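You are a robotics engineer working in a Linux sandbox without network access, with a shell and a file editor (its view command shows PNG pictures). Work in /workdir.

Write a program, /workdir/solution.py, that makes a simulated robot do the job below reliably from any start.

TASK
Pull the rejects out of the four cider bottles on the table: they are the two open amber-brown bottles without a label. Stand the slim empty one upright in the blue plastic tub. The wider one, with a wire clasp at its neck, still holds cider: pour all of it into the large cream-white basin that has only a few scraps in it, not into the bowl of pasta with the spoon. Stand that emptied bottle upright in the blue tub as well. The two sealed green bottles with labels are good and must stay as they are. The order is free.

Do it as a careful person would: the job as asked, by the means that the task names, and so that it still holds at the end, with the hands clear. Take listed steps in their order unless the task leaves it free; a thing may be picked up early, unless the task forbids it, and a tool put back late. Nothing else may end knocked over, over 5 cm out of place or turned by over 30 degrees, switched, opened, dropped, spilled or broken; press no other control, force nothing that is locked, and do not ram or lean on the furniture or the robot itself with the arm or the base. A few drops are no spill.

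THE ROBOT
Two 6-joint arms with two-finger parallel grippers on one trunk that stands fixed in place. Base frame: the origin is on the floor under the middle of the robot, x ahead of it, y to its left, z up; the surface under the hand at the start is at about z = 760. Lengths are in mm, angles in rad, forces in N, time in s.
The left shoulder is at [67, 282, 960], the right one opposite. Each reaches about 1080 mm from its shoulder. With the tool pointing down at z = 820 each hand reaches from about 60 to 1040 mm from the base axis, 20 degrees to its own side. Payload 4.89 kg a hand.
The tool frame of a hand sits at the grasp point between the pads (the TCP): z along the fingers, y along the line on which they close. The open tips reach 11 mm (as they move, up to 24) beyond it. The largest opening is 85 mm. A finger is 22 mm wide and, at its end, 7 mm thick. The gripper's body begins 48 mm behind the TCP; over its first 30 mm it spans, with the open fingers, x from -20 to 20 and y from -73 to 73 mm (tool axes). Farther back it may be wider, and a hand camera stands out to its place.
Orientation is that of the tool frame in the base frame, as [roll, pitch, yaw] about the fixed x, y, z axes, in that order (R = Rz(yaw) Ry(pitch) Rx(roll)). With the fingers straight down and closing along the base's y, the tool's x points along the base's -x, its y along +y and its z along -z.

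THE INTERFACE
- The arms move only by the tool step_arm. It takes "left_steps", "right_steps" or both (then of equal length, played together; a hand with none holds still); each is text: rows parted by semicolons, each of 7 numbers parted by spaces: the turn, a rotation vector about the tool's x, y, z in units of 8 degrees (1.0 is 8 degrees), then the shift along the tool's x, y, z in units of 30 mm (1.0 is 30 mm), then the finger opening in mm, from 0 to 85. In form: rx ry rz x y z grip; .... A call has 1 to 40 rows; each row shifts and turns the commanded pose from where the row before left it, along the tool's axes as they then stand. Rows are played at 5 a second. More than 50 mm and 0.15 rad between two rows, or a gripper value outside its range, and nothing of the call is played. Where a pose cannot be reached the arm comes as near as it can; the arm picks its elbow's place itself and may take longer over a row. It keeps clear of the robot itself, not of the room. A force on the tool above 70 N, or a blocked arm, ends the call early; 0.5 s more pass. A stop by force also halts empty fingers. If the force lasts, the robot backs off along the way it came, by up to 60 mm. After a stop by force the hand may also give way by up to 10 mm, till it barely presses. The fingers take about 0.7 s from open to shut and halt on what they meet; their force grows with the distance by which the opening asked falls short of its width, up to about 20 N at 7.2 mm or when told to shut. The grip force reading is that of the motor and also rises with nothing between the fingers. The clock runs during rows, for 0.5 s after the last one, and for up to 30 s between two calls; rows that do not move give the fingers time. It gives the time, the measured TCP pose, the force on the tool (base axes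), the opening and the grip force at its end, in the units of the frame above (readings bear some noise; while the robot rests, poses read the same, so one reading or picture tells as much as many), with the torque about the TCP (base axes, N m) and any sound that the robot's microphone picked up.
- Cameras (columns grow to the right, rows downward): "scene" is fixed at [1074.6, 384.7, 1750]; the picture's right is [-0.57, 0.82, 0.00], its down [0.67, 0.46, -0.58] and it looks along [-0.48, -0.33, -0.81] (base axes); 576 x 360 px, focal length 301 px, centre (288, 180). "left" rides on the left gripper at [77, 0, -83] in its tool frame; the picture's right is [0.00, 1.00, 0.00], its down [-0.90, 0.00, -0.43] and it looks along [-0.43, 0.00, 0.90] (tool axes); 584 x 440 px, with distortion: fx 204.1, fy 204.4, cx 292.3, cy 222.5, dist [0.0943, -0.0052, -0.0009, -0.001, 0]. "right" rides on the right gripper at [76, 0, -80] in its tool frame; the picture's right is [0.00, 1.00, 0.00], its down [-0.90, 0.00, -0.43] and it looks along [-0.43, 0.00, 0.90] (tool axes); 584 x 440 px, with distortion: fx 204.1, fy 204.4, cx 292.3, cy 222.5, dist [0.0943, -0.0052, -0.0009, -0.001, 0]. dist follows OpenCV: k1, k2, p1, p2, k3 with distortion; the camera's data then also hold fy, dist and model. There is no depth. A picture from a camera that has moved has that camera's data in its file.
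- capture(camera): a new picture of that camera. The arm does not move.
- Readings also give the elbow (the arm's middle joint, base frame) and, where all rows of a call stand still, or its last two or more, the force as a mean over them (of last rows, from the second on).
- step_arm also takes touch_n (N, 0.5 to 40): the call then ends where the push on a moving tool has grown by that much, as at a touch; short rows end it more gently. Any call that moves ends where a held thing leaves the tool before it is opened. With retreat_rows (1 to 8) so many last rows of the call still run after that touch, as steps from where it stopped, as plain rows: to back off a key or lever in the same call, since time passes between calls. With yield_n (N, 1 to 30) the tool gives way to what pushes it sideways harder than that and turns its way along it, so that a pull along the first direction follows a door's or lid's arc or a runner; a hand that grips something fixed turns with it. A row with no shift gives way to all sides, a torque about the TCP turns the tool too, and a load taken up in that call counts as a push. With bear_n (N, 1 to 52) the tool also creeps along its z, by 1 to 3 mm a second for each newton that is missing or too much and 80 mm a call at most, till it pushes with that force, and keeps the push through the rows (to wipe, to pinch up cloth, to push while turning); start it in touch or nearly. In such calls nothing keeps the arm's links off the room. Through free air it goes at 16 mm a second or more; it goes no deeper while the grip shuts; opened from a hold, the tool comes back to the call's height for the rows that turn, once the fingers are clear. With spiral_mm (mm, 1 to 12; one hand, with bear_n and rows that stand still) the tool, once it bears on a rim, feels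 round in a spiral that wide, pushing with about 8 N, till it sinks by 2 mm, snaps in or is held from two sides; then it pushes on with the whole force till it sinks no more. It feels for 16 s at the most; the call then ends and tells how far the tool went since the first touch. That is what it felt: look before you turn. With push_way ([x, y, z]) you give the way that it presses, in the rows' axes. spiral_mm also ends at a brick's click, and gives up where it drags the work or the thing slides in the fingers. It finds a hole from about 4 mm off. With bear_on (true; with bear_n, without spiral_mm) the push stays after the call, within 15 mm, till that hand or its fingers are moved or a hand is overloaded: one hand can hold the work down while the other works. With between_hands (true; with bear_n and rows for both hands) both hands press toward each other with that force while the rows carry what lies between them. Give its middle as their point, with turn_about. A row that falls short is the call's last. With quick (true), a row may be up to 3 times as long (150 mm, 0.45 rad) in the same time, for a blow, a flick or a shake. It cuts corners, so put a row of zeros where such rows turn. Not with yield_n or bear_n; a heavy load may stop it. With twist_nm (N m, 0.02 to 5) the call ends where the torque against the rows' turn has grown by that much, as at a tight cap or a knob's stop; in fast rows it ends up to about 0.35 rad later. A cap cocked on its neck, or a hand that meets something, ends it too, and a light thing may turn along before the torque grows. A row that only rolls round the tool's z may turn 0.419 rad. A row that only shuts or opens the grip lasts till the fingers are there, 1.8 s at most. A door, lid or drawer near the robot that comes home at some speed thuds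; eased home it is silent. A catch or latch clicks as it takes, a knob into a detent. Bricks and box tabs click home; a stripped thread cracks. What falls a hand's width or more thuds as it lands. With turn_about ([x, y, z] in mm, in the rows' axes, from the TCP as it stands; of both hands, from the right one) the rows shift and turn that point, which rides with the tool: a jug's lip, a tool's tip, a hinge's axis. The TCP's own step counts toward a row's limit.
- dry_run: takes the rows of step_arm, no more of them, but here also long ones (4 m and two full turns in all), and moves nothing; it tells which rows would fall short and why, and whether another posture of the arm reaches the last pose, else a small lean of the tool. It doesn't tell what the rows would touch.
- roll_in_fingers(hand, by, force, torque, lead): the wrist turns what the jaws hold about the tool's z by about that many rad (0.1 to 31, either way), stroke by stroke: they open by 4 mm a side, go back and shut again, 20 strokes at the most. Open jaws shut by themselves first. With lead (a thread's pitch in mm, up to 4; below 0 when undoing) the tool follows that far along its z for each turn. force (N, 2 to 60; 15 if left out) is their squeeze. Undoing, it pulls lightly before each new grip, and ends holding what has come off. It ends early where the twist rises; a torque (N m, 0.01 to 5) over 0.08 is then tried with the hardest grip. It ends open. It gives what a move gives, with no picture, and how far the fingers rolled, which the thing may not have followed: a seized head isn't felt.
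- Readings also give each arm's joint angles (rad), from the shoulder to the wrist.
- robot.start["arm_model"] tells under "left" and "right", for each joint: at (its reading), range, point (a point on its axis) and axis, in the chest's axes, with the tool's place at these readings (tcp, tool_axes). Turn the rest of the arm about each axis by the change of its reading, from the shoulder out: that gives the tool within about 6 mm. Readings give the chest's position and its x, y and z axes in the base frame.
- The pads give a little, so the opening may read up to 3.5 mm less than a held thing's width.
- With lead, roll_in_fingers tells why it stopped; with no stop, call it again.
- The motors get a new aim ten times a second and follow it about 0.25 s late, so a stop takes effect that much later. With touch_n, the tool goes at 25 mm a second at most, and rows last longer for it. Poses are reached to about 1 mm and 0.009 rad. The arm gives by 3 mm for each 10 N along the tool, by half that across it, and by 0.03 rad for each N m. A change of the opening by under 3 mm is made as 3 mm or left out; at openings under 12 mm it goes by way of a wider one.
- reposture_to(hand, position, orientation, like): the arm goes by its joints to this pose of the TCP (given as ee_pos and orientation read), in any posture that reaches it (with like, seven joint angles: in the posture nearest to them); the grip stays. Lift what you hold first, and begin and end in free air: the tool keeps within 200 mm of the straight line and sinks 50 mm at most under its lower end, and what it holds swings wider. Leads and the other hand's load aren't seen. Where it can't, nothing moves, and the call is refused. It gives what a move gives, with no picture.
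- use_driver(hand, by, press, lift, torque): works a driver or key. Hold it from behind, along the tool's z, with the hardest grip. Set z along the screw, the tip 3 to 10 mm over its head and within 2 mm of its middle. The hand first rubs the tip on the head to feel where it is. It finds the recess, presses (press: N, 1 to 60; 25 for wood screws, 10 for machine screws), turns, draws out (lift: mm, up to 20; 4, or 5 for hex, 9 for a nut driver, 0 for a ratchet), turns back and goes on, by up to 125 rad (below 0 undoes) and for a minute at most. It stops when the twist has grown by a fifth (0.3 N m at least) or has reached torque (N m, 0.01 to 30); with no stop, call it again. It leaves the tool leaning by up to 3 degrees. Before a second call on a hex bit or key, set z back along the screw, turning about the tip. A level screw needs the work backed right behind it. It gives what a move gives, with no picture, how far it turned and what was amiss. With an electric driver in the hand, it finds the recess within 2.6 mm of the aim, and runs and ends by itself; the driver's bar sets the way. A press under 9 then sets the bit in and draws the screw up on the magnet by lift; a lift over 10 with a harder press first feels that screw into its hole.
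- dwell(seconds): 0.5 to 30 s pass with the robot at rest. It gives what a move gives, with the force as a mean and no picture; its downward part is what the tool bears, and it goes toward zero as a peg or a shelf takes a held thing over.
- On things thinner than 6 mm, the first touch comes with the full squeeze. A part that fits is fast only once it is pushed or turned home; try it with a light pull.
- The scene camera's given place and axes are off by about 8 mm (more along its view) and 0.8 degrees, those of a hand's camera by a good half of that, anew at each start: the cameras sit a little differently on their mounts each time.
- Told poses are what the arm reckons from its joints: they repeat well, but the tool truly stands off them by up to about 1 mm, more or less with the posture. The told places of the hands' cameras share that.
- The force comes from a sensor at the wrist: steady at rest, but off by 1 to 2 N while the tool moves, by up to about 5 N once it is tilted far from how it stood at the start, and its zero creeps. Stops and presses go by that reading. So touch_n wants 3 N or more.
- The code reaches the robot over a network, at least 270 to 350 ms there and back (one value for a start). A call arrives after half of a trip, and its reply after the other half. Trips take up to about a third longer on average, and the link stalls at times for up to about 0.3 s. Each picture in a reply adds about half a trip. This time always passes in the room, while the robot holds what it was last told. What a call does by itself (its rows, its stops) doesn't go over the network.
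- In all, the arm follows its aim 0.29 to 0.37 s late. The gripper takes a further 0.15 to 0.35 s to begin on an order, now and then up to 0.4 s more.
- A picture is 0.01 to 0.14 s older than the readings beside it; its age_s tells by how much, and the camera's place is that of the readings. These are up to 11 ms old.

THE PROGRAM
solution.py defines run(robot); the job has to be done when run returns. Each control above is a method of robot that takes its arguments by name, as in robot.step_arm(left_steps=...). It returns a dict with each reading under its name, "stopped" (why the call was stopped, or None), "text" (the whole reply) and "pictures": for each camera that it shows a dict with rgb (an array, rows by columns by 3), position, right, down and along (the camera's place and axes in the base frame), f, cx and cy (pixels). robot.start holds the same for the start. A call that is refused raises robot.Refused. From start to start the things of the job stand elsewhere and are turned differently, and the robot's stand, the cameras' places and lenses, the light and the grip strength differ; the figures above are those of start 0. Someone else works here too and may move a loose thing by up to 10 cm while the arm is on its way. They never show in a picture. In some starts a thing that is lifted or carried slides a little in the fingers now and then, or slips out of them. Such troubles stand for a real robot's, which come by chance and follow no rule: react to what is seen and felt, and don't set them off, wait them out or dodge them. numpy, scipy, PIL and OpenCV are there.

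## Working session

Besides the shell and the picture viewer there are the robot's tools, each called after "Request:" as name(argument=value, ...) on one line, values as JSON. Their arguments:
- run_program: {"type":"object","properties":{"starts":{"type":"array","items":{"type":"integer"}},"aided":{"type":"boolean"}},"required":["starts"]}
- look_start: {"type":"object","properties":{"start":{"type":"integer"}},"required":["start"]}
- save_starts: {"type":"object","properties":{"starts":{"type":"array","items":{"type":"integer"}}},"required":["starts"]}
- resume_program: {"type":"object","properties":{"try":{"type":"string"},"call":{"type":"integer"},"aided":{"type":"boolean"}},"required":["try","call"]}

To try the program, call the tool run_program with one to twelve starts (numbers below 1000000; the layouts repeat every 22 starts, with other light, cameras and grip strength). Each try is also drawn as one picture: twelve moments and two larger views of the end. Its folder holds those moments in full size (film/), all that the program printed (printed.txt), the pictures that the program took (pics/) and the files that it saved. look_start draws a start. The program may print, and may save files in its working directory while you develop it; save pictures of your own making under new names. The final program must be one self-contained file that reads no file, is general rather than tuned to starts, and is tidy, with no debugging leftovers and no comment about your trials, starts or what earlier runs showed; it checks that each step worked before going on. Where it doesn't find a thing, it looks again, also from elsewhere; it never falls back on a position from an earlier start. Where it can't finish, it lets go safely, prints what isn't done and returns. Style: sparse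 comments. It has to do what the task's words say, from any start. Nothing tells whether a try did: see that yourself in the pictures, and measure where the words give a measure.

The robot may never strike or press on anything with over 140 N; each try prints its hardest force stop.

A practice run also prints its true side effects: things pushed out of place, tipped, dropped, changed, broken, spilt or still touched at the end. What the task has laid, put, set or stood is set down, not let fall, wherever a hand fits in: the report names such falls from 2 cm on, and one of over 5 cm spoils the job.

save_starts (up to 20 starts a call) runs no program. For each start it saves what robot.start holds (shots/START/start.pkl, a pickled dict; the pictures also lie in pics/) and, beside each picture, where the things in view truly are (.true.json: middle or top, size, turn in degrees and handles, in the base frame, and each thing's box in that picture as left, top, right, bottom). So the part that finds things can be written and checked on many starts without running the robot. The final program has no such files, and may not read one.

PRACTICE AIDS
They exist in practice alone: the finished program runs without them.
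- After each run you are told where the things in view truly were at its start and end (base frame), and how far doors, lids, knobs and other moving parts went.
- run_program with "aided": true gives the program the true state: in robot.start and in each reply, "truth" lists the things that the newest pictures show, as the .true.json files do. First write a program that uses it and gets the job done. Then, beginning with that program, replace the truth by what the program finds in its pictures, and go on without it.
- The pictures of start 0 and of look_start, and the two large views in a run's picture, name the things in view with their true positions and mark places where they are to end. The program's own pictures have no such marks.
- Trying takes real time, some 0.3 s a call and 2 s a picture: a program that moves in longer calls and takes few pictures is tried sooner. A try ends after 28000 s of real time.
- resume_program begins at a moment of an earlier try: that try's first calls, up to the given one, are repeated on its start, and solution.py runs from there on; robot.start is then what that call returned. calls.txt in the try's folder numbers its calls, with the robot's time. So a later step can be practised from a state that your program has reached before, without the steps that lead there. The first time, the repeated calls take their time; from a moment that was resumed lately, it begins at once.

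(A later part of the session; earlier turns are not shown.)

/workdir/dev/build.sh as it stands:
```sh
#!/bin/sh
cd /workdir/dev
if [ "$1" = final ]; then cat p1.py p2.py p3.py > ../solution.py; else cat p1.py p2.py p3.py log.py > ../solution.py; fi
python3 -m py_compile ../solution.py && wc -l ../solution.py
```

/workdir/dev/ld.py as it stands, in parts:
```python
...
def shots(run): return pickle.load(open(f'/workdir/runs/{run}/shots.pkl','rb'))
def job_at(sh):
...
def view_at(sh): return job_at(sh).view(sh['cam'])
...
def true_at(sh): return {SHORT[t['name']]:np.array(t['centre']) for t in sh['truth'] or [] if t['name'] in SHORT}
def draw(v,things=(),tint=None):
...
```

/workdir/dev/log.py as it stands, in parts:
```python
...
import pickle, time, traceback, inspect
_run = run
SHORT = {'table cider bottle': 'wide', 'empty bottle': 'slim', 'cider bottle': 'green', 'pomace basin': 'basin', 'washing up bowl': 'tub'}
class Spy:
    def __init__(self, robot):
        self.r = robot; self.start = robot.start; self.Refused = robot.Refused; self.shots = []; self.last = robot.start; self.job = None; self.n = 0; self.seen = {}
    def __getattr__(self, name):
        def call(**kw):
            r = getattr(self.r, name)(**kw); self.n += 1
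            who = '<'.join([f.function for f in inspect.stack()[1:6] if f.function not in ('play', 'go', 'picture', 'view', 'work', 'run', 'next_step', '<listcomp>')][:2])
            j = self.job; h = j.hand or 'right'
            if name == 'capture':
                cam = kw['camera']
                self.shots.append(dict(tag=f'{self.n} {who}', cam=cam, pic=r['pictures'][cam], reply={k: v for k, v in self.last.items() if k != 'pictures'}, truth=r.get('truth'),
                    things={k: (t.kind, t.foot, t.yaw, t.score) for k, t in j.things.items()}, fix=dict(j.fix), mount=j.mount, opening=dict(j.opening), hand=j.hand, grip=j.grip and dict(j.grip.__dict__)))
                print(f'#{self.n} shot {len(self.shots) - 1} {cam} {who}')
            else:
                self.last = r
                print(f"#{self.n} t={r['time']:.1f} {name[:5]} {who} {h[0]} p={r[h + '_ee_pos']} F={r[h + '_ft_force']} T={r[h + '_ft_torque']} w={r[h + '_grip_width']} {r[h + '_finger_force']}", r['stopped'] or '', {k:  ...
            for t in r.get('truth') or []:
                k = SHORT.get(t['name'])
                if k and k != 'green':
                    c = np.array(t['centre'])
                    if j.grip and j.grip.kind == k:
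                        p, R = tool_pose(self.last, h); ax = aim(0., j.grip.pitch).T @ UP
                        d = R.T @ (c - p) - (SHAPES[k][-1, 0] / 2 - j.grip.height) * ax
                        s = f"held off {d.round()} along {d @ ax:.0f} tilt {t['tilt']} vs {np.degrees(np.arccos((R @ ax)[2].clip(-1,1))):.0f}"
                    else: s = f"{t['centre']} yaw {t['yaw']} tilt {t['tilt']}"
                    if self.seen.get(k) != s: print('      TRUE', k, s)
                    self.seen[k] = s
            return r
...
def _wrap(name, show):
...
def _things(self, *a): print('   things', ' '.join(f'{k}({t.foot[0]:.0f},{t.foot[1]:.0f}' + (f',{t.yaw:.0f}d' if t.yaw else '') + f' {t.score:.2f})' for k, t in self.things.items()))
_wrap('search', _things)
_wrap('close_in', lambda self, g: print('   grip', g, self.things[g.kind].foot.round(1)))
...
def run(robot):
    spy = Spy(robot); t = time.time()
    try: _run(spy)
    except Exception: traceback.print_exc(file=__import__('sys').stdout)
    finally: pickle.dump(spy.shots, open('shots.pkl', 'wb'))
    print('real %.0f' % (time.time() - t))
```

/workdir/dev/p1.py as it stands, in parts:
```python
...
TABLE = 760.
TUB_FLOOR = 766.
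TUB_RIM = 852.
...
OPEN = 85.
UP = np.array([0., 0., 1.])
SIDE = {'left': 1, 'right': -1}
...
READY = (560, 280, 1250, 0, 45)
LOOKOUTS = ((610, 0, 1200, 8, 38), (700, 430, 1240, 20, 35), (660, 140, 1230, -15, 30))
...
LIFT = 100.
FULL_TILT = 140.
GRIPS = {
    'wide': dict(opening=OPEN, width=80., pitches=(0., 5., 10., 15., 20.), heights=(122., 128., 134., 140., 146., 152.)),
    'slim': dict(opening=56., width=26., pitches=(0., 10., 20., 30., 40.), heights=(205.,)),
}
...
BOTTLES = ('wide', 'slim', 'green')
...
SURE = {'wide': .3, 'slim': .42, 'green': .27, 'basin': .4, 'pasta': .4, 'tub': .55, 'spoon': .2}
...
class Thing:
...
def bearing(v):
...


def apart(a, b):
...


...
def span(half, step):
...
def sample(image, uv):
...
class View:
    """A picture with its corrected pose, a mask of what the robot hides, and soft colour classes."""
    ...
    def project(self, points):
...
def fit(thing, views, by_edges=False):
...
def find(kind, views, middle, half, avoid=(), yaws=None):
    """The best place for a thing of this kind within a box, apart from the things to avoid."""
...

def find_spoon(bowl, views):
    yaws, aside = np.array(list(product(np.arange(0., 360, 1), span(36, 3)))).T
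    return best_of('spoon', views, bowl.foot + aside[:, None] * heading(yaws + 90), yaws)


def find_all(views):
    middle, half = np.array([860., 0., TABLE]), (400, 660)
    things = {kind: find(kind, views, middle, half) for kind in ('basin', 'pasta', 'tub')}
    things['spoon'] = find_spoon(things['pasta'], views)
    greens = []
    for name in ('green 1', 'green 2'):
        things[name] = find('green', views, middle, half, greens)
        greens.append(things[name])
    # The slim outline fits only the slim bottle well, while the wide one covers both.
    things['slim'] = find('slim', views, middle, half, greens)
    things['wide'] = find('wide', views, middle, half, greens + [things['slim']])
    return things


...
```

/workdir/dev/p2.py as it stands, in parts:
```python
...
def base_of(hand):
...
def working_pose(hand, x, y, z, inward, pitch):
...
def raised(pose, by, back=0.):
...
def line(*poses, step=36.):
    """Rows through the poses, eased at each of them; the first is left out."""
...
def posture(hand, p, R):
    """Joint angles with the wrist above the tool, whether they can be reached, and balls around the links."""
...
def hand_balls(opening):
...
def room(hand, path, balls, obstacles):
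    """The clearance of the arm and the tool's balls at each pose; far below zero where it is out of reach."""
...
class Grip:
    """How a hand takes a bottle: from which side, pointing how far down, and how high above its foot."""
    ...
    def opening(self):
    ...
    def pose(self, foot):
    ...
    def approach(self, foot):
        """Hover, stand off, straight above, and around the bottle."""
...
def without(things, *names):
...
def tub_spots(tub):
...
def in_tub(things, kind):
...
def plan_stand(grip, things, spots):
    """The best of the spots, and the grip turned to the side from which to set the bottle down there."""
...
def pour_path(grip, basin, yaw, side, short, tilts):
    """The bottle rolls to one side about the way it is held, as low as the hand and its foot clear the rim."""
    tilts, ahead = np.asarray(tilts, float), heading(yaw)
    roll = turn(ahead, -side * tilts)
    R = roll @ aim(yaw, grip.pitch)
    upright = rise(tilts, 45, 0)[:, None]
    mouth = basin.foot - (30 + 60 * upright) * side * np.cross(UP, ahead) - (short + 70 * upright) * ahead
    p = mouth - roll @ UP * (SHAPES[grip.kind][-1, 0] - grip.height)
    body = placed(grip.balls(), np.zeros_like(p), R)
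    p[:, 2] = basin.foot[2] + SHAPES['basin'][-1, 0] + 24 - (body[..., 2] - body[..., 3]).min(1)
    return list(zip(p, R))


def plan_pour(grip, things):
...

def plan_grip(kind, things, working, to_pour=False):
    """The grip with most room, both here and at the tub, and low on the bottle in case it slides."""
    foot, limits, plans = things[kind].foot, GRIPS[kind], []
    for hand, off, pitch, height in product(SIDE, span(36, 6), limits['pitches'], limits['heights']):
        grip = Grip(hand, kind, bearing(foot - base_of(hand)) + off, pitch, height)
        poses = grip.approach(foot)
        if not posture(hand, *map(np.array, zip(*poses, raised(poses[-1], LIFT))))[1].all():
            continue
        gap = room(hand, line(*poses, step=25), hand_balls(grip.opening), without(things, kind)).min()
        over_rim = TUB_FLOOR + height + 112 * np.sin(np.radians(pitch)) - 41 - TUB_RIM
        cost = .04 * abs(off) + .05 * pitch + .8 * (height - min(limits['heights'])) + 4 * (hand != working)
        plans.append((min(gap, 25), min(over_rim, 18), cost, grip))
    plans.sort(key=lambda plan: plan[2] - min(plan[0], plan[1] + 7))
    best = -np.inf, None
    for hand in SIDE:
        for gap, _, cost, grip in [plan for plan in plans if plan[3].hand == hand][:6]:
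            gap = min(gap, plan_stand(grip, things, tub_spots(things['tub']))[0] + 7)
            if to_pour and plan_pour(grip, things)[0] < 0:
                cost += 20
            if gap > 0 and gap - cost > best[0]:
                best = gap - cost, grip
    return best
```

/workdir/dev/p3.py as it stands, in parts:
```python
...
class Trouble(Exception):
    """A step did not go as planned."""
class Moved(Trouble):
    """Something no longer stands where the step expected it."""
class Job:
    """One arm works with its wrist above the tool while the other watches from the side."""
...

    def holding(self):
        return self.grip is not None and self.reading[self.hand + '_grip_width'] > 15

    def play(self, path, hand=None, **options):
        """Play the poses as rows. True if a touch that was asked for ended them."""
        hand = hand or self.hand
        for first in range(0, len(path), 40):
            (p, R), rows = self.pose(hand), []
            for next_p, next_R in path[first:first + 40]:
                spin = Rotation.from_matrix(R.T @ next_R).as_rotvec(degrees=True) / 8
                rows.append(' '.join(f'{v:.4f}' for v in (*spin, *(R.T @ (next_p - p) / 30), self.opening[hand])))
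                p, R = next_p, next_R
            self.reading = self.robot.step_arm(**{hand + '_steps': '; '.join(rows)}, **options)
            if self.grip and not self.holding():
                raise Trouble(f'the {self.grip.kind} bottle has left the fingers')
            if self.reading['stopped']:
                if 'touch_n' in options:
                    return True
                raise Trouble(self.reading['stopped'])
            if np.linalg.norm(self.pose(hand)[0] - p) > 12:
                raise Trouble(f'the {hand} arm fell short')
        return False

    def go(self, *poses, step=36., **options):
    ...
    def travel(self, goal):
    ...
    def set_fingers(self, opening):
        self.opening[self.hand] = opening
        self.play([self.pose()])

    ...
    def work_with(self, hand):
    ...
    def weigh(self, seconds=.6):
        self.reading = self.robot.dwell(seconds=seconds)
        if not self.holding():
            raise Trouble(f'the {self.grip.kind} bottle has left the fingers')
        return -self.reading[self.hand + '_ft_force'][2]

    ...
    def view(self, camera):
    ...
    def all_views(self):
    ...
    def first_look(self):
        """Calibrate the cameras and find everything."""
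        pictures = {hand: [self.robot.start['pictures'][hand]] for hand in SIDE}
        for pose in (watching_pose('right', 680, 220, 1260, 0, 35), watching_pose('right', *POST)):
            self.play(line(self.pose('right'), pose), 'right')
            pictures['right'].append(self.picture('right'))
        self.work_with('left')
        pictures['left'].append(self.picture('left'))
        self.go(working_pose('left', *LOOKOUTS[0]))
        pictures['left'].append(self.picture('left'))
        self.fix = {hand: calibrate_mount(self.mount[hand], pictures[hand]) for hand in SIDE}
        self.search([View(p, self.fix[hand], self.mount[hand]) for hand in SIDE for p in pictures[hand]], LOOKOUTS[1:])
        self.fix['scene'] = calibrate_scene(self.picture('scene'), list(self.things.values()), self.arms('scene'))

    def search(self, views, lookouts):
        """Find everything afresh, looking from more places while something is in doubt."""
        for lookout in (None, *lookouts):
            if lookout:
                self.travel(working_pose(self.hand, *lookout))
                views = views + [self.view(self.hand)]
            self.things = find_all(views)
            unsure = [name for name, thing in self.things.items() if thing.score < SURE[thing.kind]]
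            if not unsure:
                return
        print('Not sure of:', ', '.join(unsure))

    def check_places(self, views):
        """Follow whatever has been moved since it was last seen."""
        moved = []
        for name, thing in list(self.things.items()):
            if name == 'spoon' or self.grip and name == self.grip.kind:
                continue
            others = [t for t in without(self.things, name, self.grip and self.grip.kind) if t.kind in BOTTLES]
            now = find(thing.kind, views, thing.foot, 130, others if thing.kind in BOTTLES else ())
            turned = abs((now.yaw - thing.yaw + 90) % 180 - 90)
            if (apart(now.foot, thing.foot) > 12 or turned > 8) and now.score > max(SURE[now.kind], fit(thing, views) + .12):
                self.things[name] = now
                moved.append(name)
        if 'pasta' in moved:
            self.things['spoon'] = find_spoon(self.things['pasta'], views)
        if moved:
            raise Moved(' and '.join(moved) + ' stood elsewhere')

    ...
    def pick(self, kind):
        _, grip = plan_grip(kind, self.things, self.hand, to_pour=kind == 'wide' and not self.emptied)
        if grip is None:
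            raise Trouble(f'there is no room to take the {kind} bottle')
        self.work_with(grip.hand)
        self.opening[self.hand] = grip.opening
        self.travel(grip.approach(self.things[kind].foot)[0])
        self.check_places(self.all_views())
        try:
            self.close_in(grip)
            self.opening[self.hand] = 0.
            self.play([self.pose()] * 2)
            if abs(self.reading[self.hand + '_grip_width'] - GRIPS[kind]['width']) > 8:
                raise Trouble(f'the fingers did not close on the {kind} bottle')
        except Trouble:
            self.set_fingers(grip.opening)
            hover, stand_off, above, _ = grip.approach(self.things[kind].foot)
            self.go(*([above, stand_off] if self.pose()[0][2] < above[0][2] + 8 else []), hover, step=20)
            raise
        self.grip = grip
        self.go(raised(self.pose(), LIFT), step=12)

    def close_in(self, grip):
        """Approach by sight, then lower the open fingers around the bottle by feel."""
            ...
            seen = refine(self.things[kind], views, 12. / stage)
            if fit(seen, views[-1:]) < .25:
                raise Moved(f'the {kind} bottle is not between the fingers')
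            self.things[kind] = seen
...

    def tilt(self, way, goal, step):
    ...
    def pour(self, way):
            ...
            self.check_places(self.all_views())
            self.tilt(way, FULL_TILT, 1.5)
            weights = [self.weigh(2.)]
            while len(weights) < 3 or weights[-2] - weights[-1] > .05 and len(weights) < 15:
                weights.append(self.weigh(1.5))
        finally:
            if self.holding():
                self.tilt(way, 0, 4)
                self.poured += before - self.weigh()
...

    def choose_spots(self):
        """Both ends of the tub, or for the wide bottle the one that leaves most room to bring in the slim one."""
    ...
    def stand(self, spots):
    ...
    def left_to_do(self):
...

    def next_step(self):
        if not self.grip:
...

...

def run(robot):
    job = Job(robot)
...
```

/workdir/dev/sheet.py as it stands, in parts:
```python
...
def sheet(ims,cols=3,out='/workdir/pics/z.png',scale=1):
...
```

View /workdir/pics/z.png

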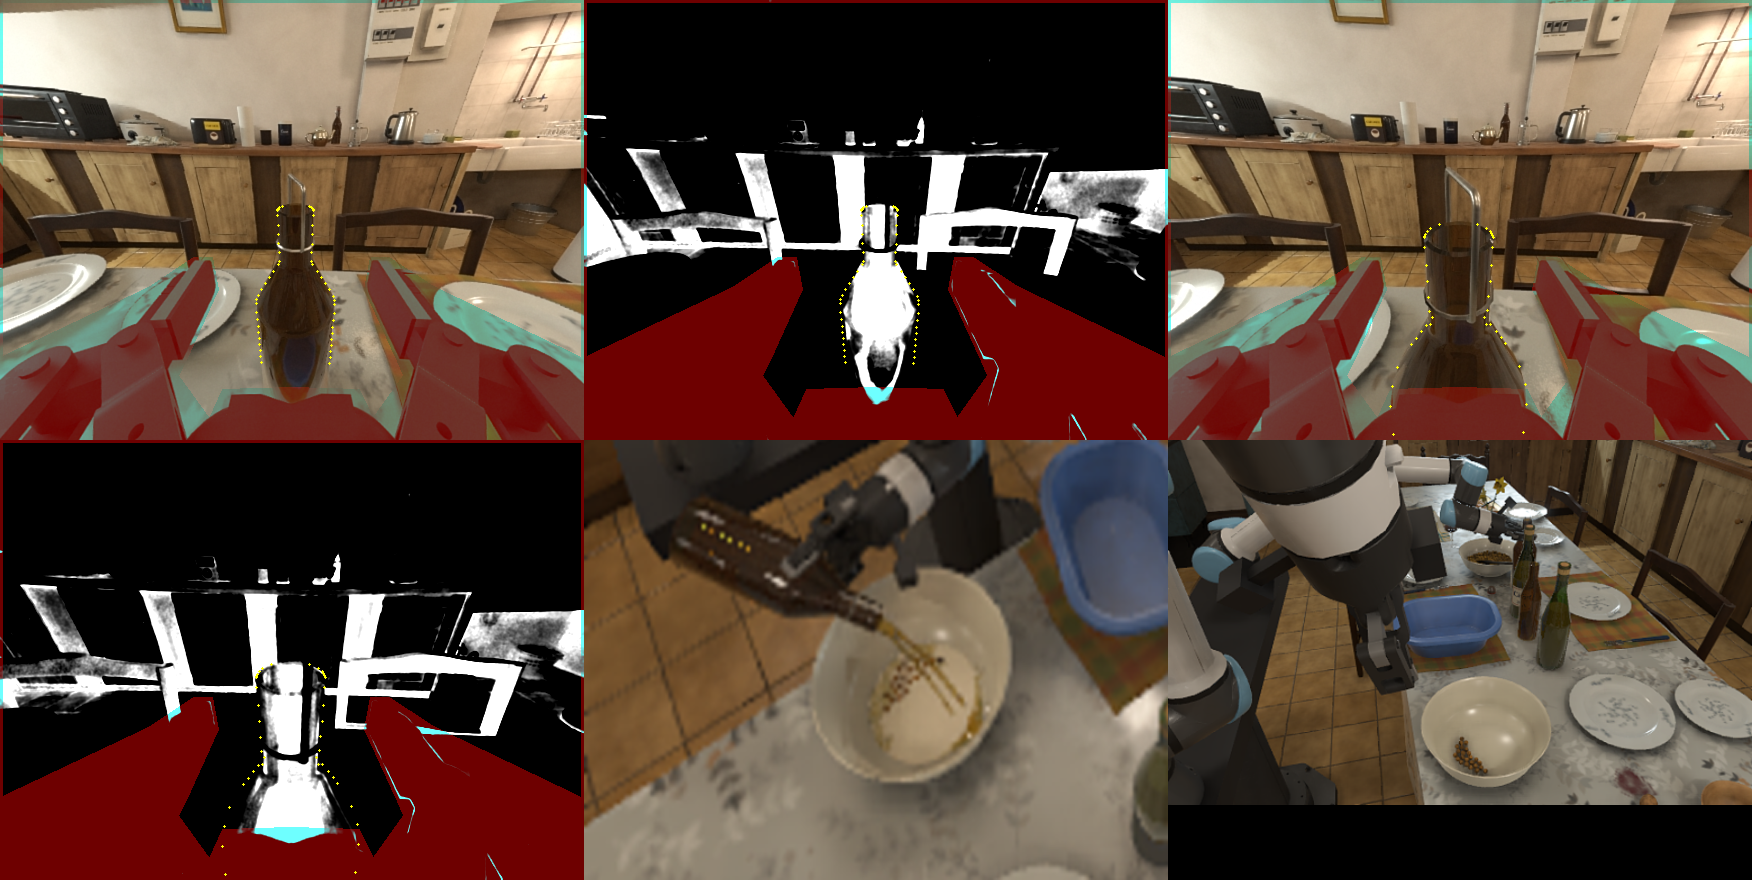

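```bash
cd /workdir/dev; python3 - <<'E'
s=open('p1.py').read()
s=s.replace('''def find_spoon(''','''def is_there(bottle, view):
    """In a close view: the bottle's outline is crisp and the glass within it amber."""
    uv = view.project(bottle.foot + np.outer(np.linspace(110, 225, 24), UP))
    seen = sample(view.clear, uv)
    return (seen * sample(view.tints['amber'], uv)).sum() > .4 * seen.sum() and fit(bottle, [view], True) > .3


def find_spoon(''')
s=s.replace("heights=(205.,)","heights=(201.,)")
open('p1.py','w').write(s)

s=open('p2.py').read()
s=s.replace("(30 + 60 * upright)","(55 + 35 * upright)")
a=s.index("def plan_grip"); 
s=s[:a]+'''def plan_grip(kind, things, working, to_pour=False):
    """A grip with room enough, both here and at the tub, and low on the bottle in case it slides."""
    def worth(gap):
        return min(gap, 12) + .3 * min(gap, 25)

    foot, limits, plans = things[kind].foot, GRIPS[kind], []
    for hand, off, pitch, height in product(SIDE, span(36, 6), limits['pitches'], limits['heights']):
        grip = Grip(hand, kind, bearing(foot - base_of(hand)) + off, pitch, height)
        poses = grip.approach(foot)
        if not posture(hand, *map(np.array, zip(*poses, raised(poses[-1], LIFT))))[1].all():
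            continue
        gap = room(hand, line(*poses, step=25), hand_balls(grip.opening), without(things, kind)).min()
        over_rim = TUB_FLOOR + height + 112 * np.sin(np.radians(pitch)) - 41 - TUB_RIM
        cost = .03 * abs(off) + .03 * pitch + .5 * (height - min(limits['heights'])) + 2 * (hand != working)
        plans.append((min(gap, over_rim + 3), cost, grip))
    plans.sort(key=lambda plan: plan[1] - worth(plan[0]))
    best = -100., None
    for hand in SIDE:
        for gap, cost, grip in [plan for plan in plans if plan[2].hand == hand][:6]:
            gap = min(gap, plan_stand(grip, things, tub_spots(things['tub']))[0] + 3)
            if to_pour and plan_pour(grip, things)[0] < 0:
                cost += 20
            if gap > 0 and worth(gap) - cost > best[0]:
                best = worth(gap) - cost, grip
    return best
'''
open('p2.py','w').write(s)

s=open('p3.py').read()
s=s.replace('''    def holding(self):
        return self.grip is not None and self.reading[self.hand + '_grip_width'] > 15
''','''    def check_hold(self):
        if not self.grip:
            return
        kind, width = self.grip.kind, self.reading[self.hand + '_grip_width']
        if 'left the tool' in (self.reading['stopped'] or '') or abs(width - GRIPS[kind]['width']) > 8:
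            self.grip = None
            self.things[kind] = Thing(kind, np.r_[self.pose()[0][:2], TABLE])
            raise Trouble(f'the {kind} bottle is not in the fingers')
''')
s=s.replace('''            if self.grip and not self.holding():
                raise Trouble(f'the {self.grip.kind} bottle has left the fingers')
''','''            self.check_hold()
''')
s=s.replace('''        if not self.holding():
            raise Trouble(f'the {self.grip.kind} bottle has left the fingers')
''','''        self.check_hold()
''')
a=s.index("    def search("); b=s.index("    def check_places(")
s=s[:a]+s[b:]
s=s.replace('''        self.search([View(p, self.fix[hand], self.mount[hand]) for hand in SIDE for p in pictures[hand]], LOOKOUTS[1:])
''','''        views = [View(picture, self.fix[hand], self.mount[hand]) for hand in SIDE for picture in pictures[hand]]
        self.things = find_all(views)
        for lookout in LOOKOUTS[1:]:
            if any(thing.score < SURE[thing.kind] for thing in self.things.values()):
                self.travel(working_pose('left', *lookout))
                views.append(self.view('left'))
                self.things = find_all(views)
''')
a=s.index("    def check_places("); b=s.index("    def close_in(")
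s=s[:a]+'''    def neighbours(self, name):
        """The standing bottles that this thing cannot be taken for."""
        others = without(self.things, name, self.grip and self.grip.kind)
        return [other for other in others if other.kind in BOTTLES and self.things[name].kind in BOTTLES]

    def follow(self, views):
        """Update whatever has been moved since it was last seen, and name it."""
        moved = []
        for name, thing in list(self.things.items()):
            if name == 'spoon' or self.grip and name == self.grip.kind:
                continue
            now = find(thing.kind, views, thing.foot, 130, self.neighbours(name))
            differs = apart(now.foot, thing.foot) > 12 or abs((now.yaw - thing.yaw + 90) % 180 - 90) > 8
            if differs and now.score > max(SURE[now.kind], fit(thing, views) + .12):
                self.things[name] = now
                moved.append(name)
        if 'pasta' in moved:
            self.things['spoon'] = find_spoon(self.things['pasta'], views)
        return moved

    def check_places(self):
        moved = self.follow(self.all_views())
        if moved:
            raise Moved(', '.join(moved))

    def look_for(self, kind):
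        """Find a bottle again, from more places until there is no doubt."""
        self.follow(self.all_views())
        views = []
        for lookout in (READY, *LOOKOUTS):
            self.travel(working_pose(self.hand, *lookout))
            views += [self.view(self.hand)] if views else self.all_views()
            self.follow(views)
            for middle, half in ((self.things[kind].foot, 130), (TABLE_MIDDLE, TABLE_HALF)):
                found = find(kind, views, middle, half, self.neighbours(kind))
                if found.score > SURE[kind]:
                    self.things[kind] = found
                    return
        raise Trouble(f'the {kind} bottle is not seen standing anywhere')

    # ---- handling

    def pick(self, kind):
        _, grip = plan_grip(kind, self.things, self.hand, to_pour=not self.emptied)
        if grip is None:
            raise Trouble(f'there is no room to take the {kind} bottle')
        self.work_with(grip.hand)
        self.opening[self.hand] = grip.opening
        self.travel(grip.approach(self.things[kind].foot)[0])
        self.check_places()
        self.close_in(grip)
        self.set_fingers(0.)
        self.grip = grip
        self.check_hold()
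        self.go(raised(self.pose(), LIFT), step=12)

'''+s[b:]
s=s.replace('''            if fit(seen, views[-1:]) < .25:
                raise Moved(f'the {kind} bottle is not between the fingers')''','''            if not is_there(seen, views[-1]):
                raise Trouble(f'the {kind} bottle is not in front of the hand')''')
s=s.replace("self.check_places(self.all_views())","self.check_places()")
s=s.replace("self.tilt(way, FULL_TILT, 1.5)","self.tilt(way, FULL_TILT, 1.2)").replace("> .05 and len(weights)","> .12 and len(weights)").replace("            if self.holding():\n                self.tilt","            if self.grip:\n                self.tilt")
a=s.index("    def next_step("); b=s.index("def run(robot)")
s=s[:a]+'''    def next_bottle(self):
        return 'slim' if self.emptied and in_tub(self.things, 'wide') else 'wide'

    def next_step(self):
        if not self.grip:
            self.pick(self.next_bottle())
        if not self.emptied:
            gap, way = plan_pour(self.grip, self.things)
            # A basin beyond this arm's reach is left to the other one, which takes the bottle from the tub.
            if gap >= 0:
                self.pour((self.things['basin'], *way))
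        self.stand(self.choose_spots())

    def recover(self, kind):
        """Open the fingers, take them up off the bottle, and find it again."""
        self.set_fingers(GRIPS[kind]['opening'])
        self.go(raised(self.pose(), max(GRIPS[kind]['clear'] - self.pose()[0][2], 0)), step=12)
        self.look_for(kind)

    def work(self):
        self.first_look()
        for _ in range(14):
            kind = self.grip.kind if self.grip else self.next_bottle()
            try:
                if self.left_to_do():
                    self.next_step()
                if not self.left_to_do():
                    self.travel(working_pose(self.hand, *READY))
                    self.check_places()
                    return
            except Moved as change:
                print('Found elsewhere:', change)
            except Trouble as trouble:
                print('Trying again:', trouble)
                if not self.grip:
                    self.recover(kind)


'''+s[b:]
s=s.replace('''        self.opening[self.hand] = opening
        self.play([self.pose()])''','''        self.opening[self.hand] = opening
        self.play([self.pose()] * 2)''')
open('p3.py','w').write(s)
s=open('p1.py').read()
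s=s.replace("TUB_FLOOR = 766.","TABLE_MIDDLE = np.array([860., 0., TABLE])\nTABLE_HALF = (400, 660)\nTUB_FLOOR = 766.")
s=s.replace("    middle, half = np.array([860., 0., TABLE]), (400, 660)\n","    middle, half = TABLE_MIDDLE, TABLE_HALF\n")
s=s.replace("dict(opening=OPEN, width=80.,","dict(opening=OPEN, width=80., clear=980.,").replace("dict(opening=56., width=26.,","dict(opening=56., width=26., clear=1040.,")
open('p1.py','w').write(s)
s=open('log.py').read()
s=s.replace("_wrap('search', _things)","_wrap('first_look', _things); _wrap('look_for', _things)\n_f = Job.follow\ndef follow(self, views):\n    m = _f(self, views); print('   fits', ' '.join(f'{k[:2]} {fit(t, views):.2f}' for k, t in self.things.items()))\n    if m: _things(self)\n    return m\nJob.follow = follow\n_it = is_there\ndef is_there(b, v):\n    uv = v.project(b.foot + np.outer(np.linspace(110, 225, 24), UP)); seen = sample(v.clear, uv)\n    print('   there', b.foot.round(1), 'core %.2f edges %.2f' % ((seen * sample(v.tints['amber'], uv)).sum() / (seen.sum() + 1e-6), fit(b, [v], True))); return _it(b, v)")
s=s.replace("r['stopped'] or '', {k: r[k] for k in r if 'sound' in k} or '')","(r['stopped'] or '')[:75], [l for l in r['text'].splitlines() if 'sound' in l or 'heard' in l] or '')")
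s=s.replace("""s = f"held off {d.round()} along {d @ ax:.0f} tilt {t['tilt']} vs {np.degrees(np.arccos((R @ ax)[2].clip(-1,1))):.0f}\"""","""s = f"held off {(d / 3).round() * 3 + 0} tilt off {round((t['tilt'] - np.degrees(np.arccos((R @ ax)[2].clip(-1,1)))) / 2) * 2}\"""")
s=s.replace("print('real %.0f' % (time.time() - t))","print('real %.0f' % (time.time() - t))\n    sys_out.flush()")
s=s.replace("_run = run","""_run = run
import builtins
sys_out = open('log.txt', 'w')
def print(*a, **k):
    builtins.print(*a, file=sys_out)
    if not str(a[0]).startswith(('#', ' ')): builtins.print(*a)""")
open('log.py','w').write(s)
E
./build.sh; sed -i 's/plan_grip(kind,T,kind==.wide.)/plan_grip(kind,T,"left",kind=="wide")/; s/Thing(.wide.,sp)})/Thing("wide",sp)},"left")/' t_plan.py; OMP_NUM_THREADS=1 OPENBLAS_NUM_THREADS=1 timeout 550 python3 t_plan.py | sed 's/alt\[[^]]*\]//' | cut -c1-200
cat > t1.py <<'E'
exec(open('p1.py').read()+open('p2.py').read()+open('p3.py').read()+open('ld.py').read())
from sheet import sheet
S=shots('009_start1'); V=[view_at(S[i]) for i in (23,24,25)]; j=job_at(S[25])
for k in ('wide','slim'):
    t=find(k,V,j.things[k].foot,130,j.neighbours(k)); print(k,t.foot,t.score,[round(fit(t,[v]),2) for v in V],true_at(S[25])[k])
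sheet([draw(v,j.things.values()) for v in V]+[draw(v,[],'amber') for v in V],3)
E
python3 t1.py
```

```text
1016 ../solution.py
 0 | l off+0 p20 h134 s9 gap12[12:99] pour25 off+0,1,0[42:21]  stand25 l off+0 p20 h134[22:31] | l off+24 p20 h201 s18 gap28[13:132] stand24 l off+16 p20 h201[17:20] 7s
 1 | l off+12 p20 h134 s9 gap13[12:89] pour25 off+0,1,0[41:21]  stand25 l off+0 p20 h134[18:33] | l off-6 p0 h201 s19 gap24[13:106] stand25 l off+0 p0 h201[36:28] 6s
 2 | l off+6 p20 h134 s9 gap13[14:124] pour25 off+0,1,0[43:21]  stand25 l off+0 p20 h134[22:31] | l off+12 p20 h201 s19 gap39[14:126] stand24 l off+32 p20 h201[13:28] 8s
 3 | l off+12 p20 h134 s9 gap13[12:104] pour25 off+0,1,0[41:24]  stand25 l off+0 p20 h134[20:32] | l off-18 p0 h201 s19 gap30[13:110] stand23 l off+40 p0 h201[16:28] 5s
 4 | l off-12 p20 h140 s6 gap13[13:131] pour25 off+0,1,0[41:21]  stand25 l off+0 p20 h140[20:32] | l off-24 p0 h201 s19 gap28[13:113] stand25 l off+0 p0 h201[35:28] 6s
 5 | l off+6 p20 h134 s9 gap13[12:76] pour25 off+0,1,0[43:21]  stand25 l off+0 p20 h134[22:31] | l off+12 p10 h201 s19 gap36[14:130] stand24 l off+24 p10 h201[15:28] 6s
 6 | l off+6 p20 h134 s9 gap12[12:128] pour25 off+0,1,0[40:24]  stand25 l off+0 p20 h134[20:32] | r off+0 p0 h201 s18 gap53[10:199] stand25 r off+0 p0 h201[22:28] 6s
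 7 | l off+0 p20 h134 s9 gap12[12:76] pour25 off+0,1,0[40:21]  stand25 l off+0 p20 h134[20:32] | l off+30 p10 h201 s18 gap29[12:125] stand23 l off+40 p10 h201[15:28] 7s
 8 | l off+0 p5 h128 s13 gap20[19:125] pour25 off+0,1,0[48:24]  stand11 l off+0 p5 h128[16:34] | l off+0 p0 h201 s20 gap42[13:131] stand25 l off+0 p0 h201[11:28] 8s
 9 | l off+12 p20 h134 s9 gap13[12:128] pour25 off+0,1,0[40:24]  stand25 l off+0 p20 h134[20:32] | l off+30 p10 h201 s15 gap15[15:135] stand23 l off+40 p10 h201[12:23] 8s
10 | l off+0 p10 h122 s17 gap23[18:122] pour25 off+0,1,0[44:24]  stand14 l off+0 p10 h122[22:31] | r off+0 p10 h201 s17 gap50[12:152] stand22 r off+48 p10 h201[14:28] 9s
11 | l off+12 p20 h134 s9 gap13[14:109] pour25 off+0,1,0[43:23]  stand25 l off+0 p20 h134[22:31] | l off+18 p10 h201 s18 gap23[15:127] stand25 l off+0 p10 h201[28:14] 8s
12 | l off+12 p20 h134 s9 gap13[14:121] pour20 off+0,1,50[45:23]  stand25 l off+0 p20 h134[18:31] | l off-6 p10 h201 s18 gap20[14:115] stand25 l off+0 p10 h201[36:28] 9s
13 | l off+0 p0 h140 s8 gap22[19:131] pour25 off+0,1,0[46:24]  stand13 l off+0 p0 h140[16:34] | l off-12 p0 h201 s19 gap28[12:116] stand25 l off+0 p0 h201[34:28] 6s
14 | l off+0 p15 h122 s19 gap33[17:122] pour25 off+0,1,0[50:24]  stand23 l off+0 p15 h122[22:31] | l off-12 p0 h201 s18 gap47[14:120] stand19 l off+48 p0 h201[16:28] 5s
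15 | l off+0 p20 h134 s9 gap12[12:128] pour25 off+0,1,0[39:21]  stand25 l off+0 p20 h134[20:32] | l off+12 p20 h201 s19 gap38[12:131] stand23 l off+40 p20 h201[13:28] 7s
16 | l off+0 p10 h122 s17 gap23[18:122] pour25 off-9,1,0[48:24]  stand14 l off+0 p10 h122[20:32] | r off+0 p0 h201 s16 gap49[12:153] stand16 r off+40 p0 h201[12:28] 7s
17 | l off+12 p20 h134 s9 gap13[12:128] pour25 off+0,1,0[42:24]  stand25 l off+0 p20 h134[22:31] | l off+24 p20 h201 s18 gap26[14:121] stand25 l off+0 p20 h201[27:18] 8s
18 | l off+6 p20 h134 s9 gap12[12:103] pour25 off+0,1,0[38:21]  stand25 l off+0 p20 h134[20:32] | l off+24 p10 h201 s18 gap28[15:124] stand20 l off+48 p10 h201[14:28] 7s
19 | l off+12 p20 h134 s9 gap13[14:110] pour22 off+0,1,25[47:23]  stand25 l off+0 p20 h134[20:32] | l off-24 p0 h201 s19 gap35[15:123] stand25 l off+0 p0 h201[14:13] 10s
20 | l off+0 p20 h134 s8 gap11[14:100] pour25 off+0,1,0[39:21]  stand25 l off+0 p20 h134[20:32] | l off+12 p10 h201 s19 gap37[14:131] stand24 l off+32 p10 h201[16:28] 9s
21 | l off+6 p20 h134 s9 gap13[14:103] pour25 off+0,1,0[41:21]  stand25 l off+0 p20 h134[18:33] | l off-12 p10 h201 s19 gap25[14:118] stand25 l off+0 p10 h201[37:28] 10s
wide [666.99148521  30.91612219 766.        ] 0.5285042741081931 [np.float64(0.37), np.float64(0.52), np.float64(0.45)] [664.  33. 891.]
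slim [565.00570771  64.59816743 766.        ] 0.6463021526857854 [np.float64(0.53), np.float64(0.65), np.float64(0.01)] [562.  65. 885.]
```

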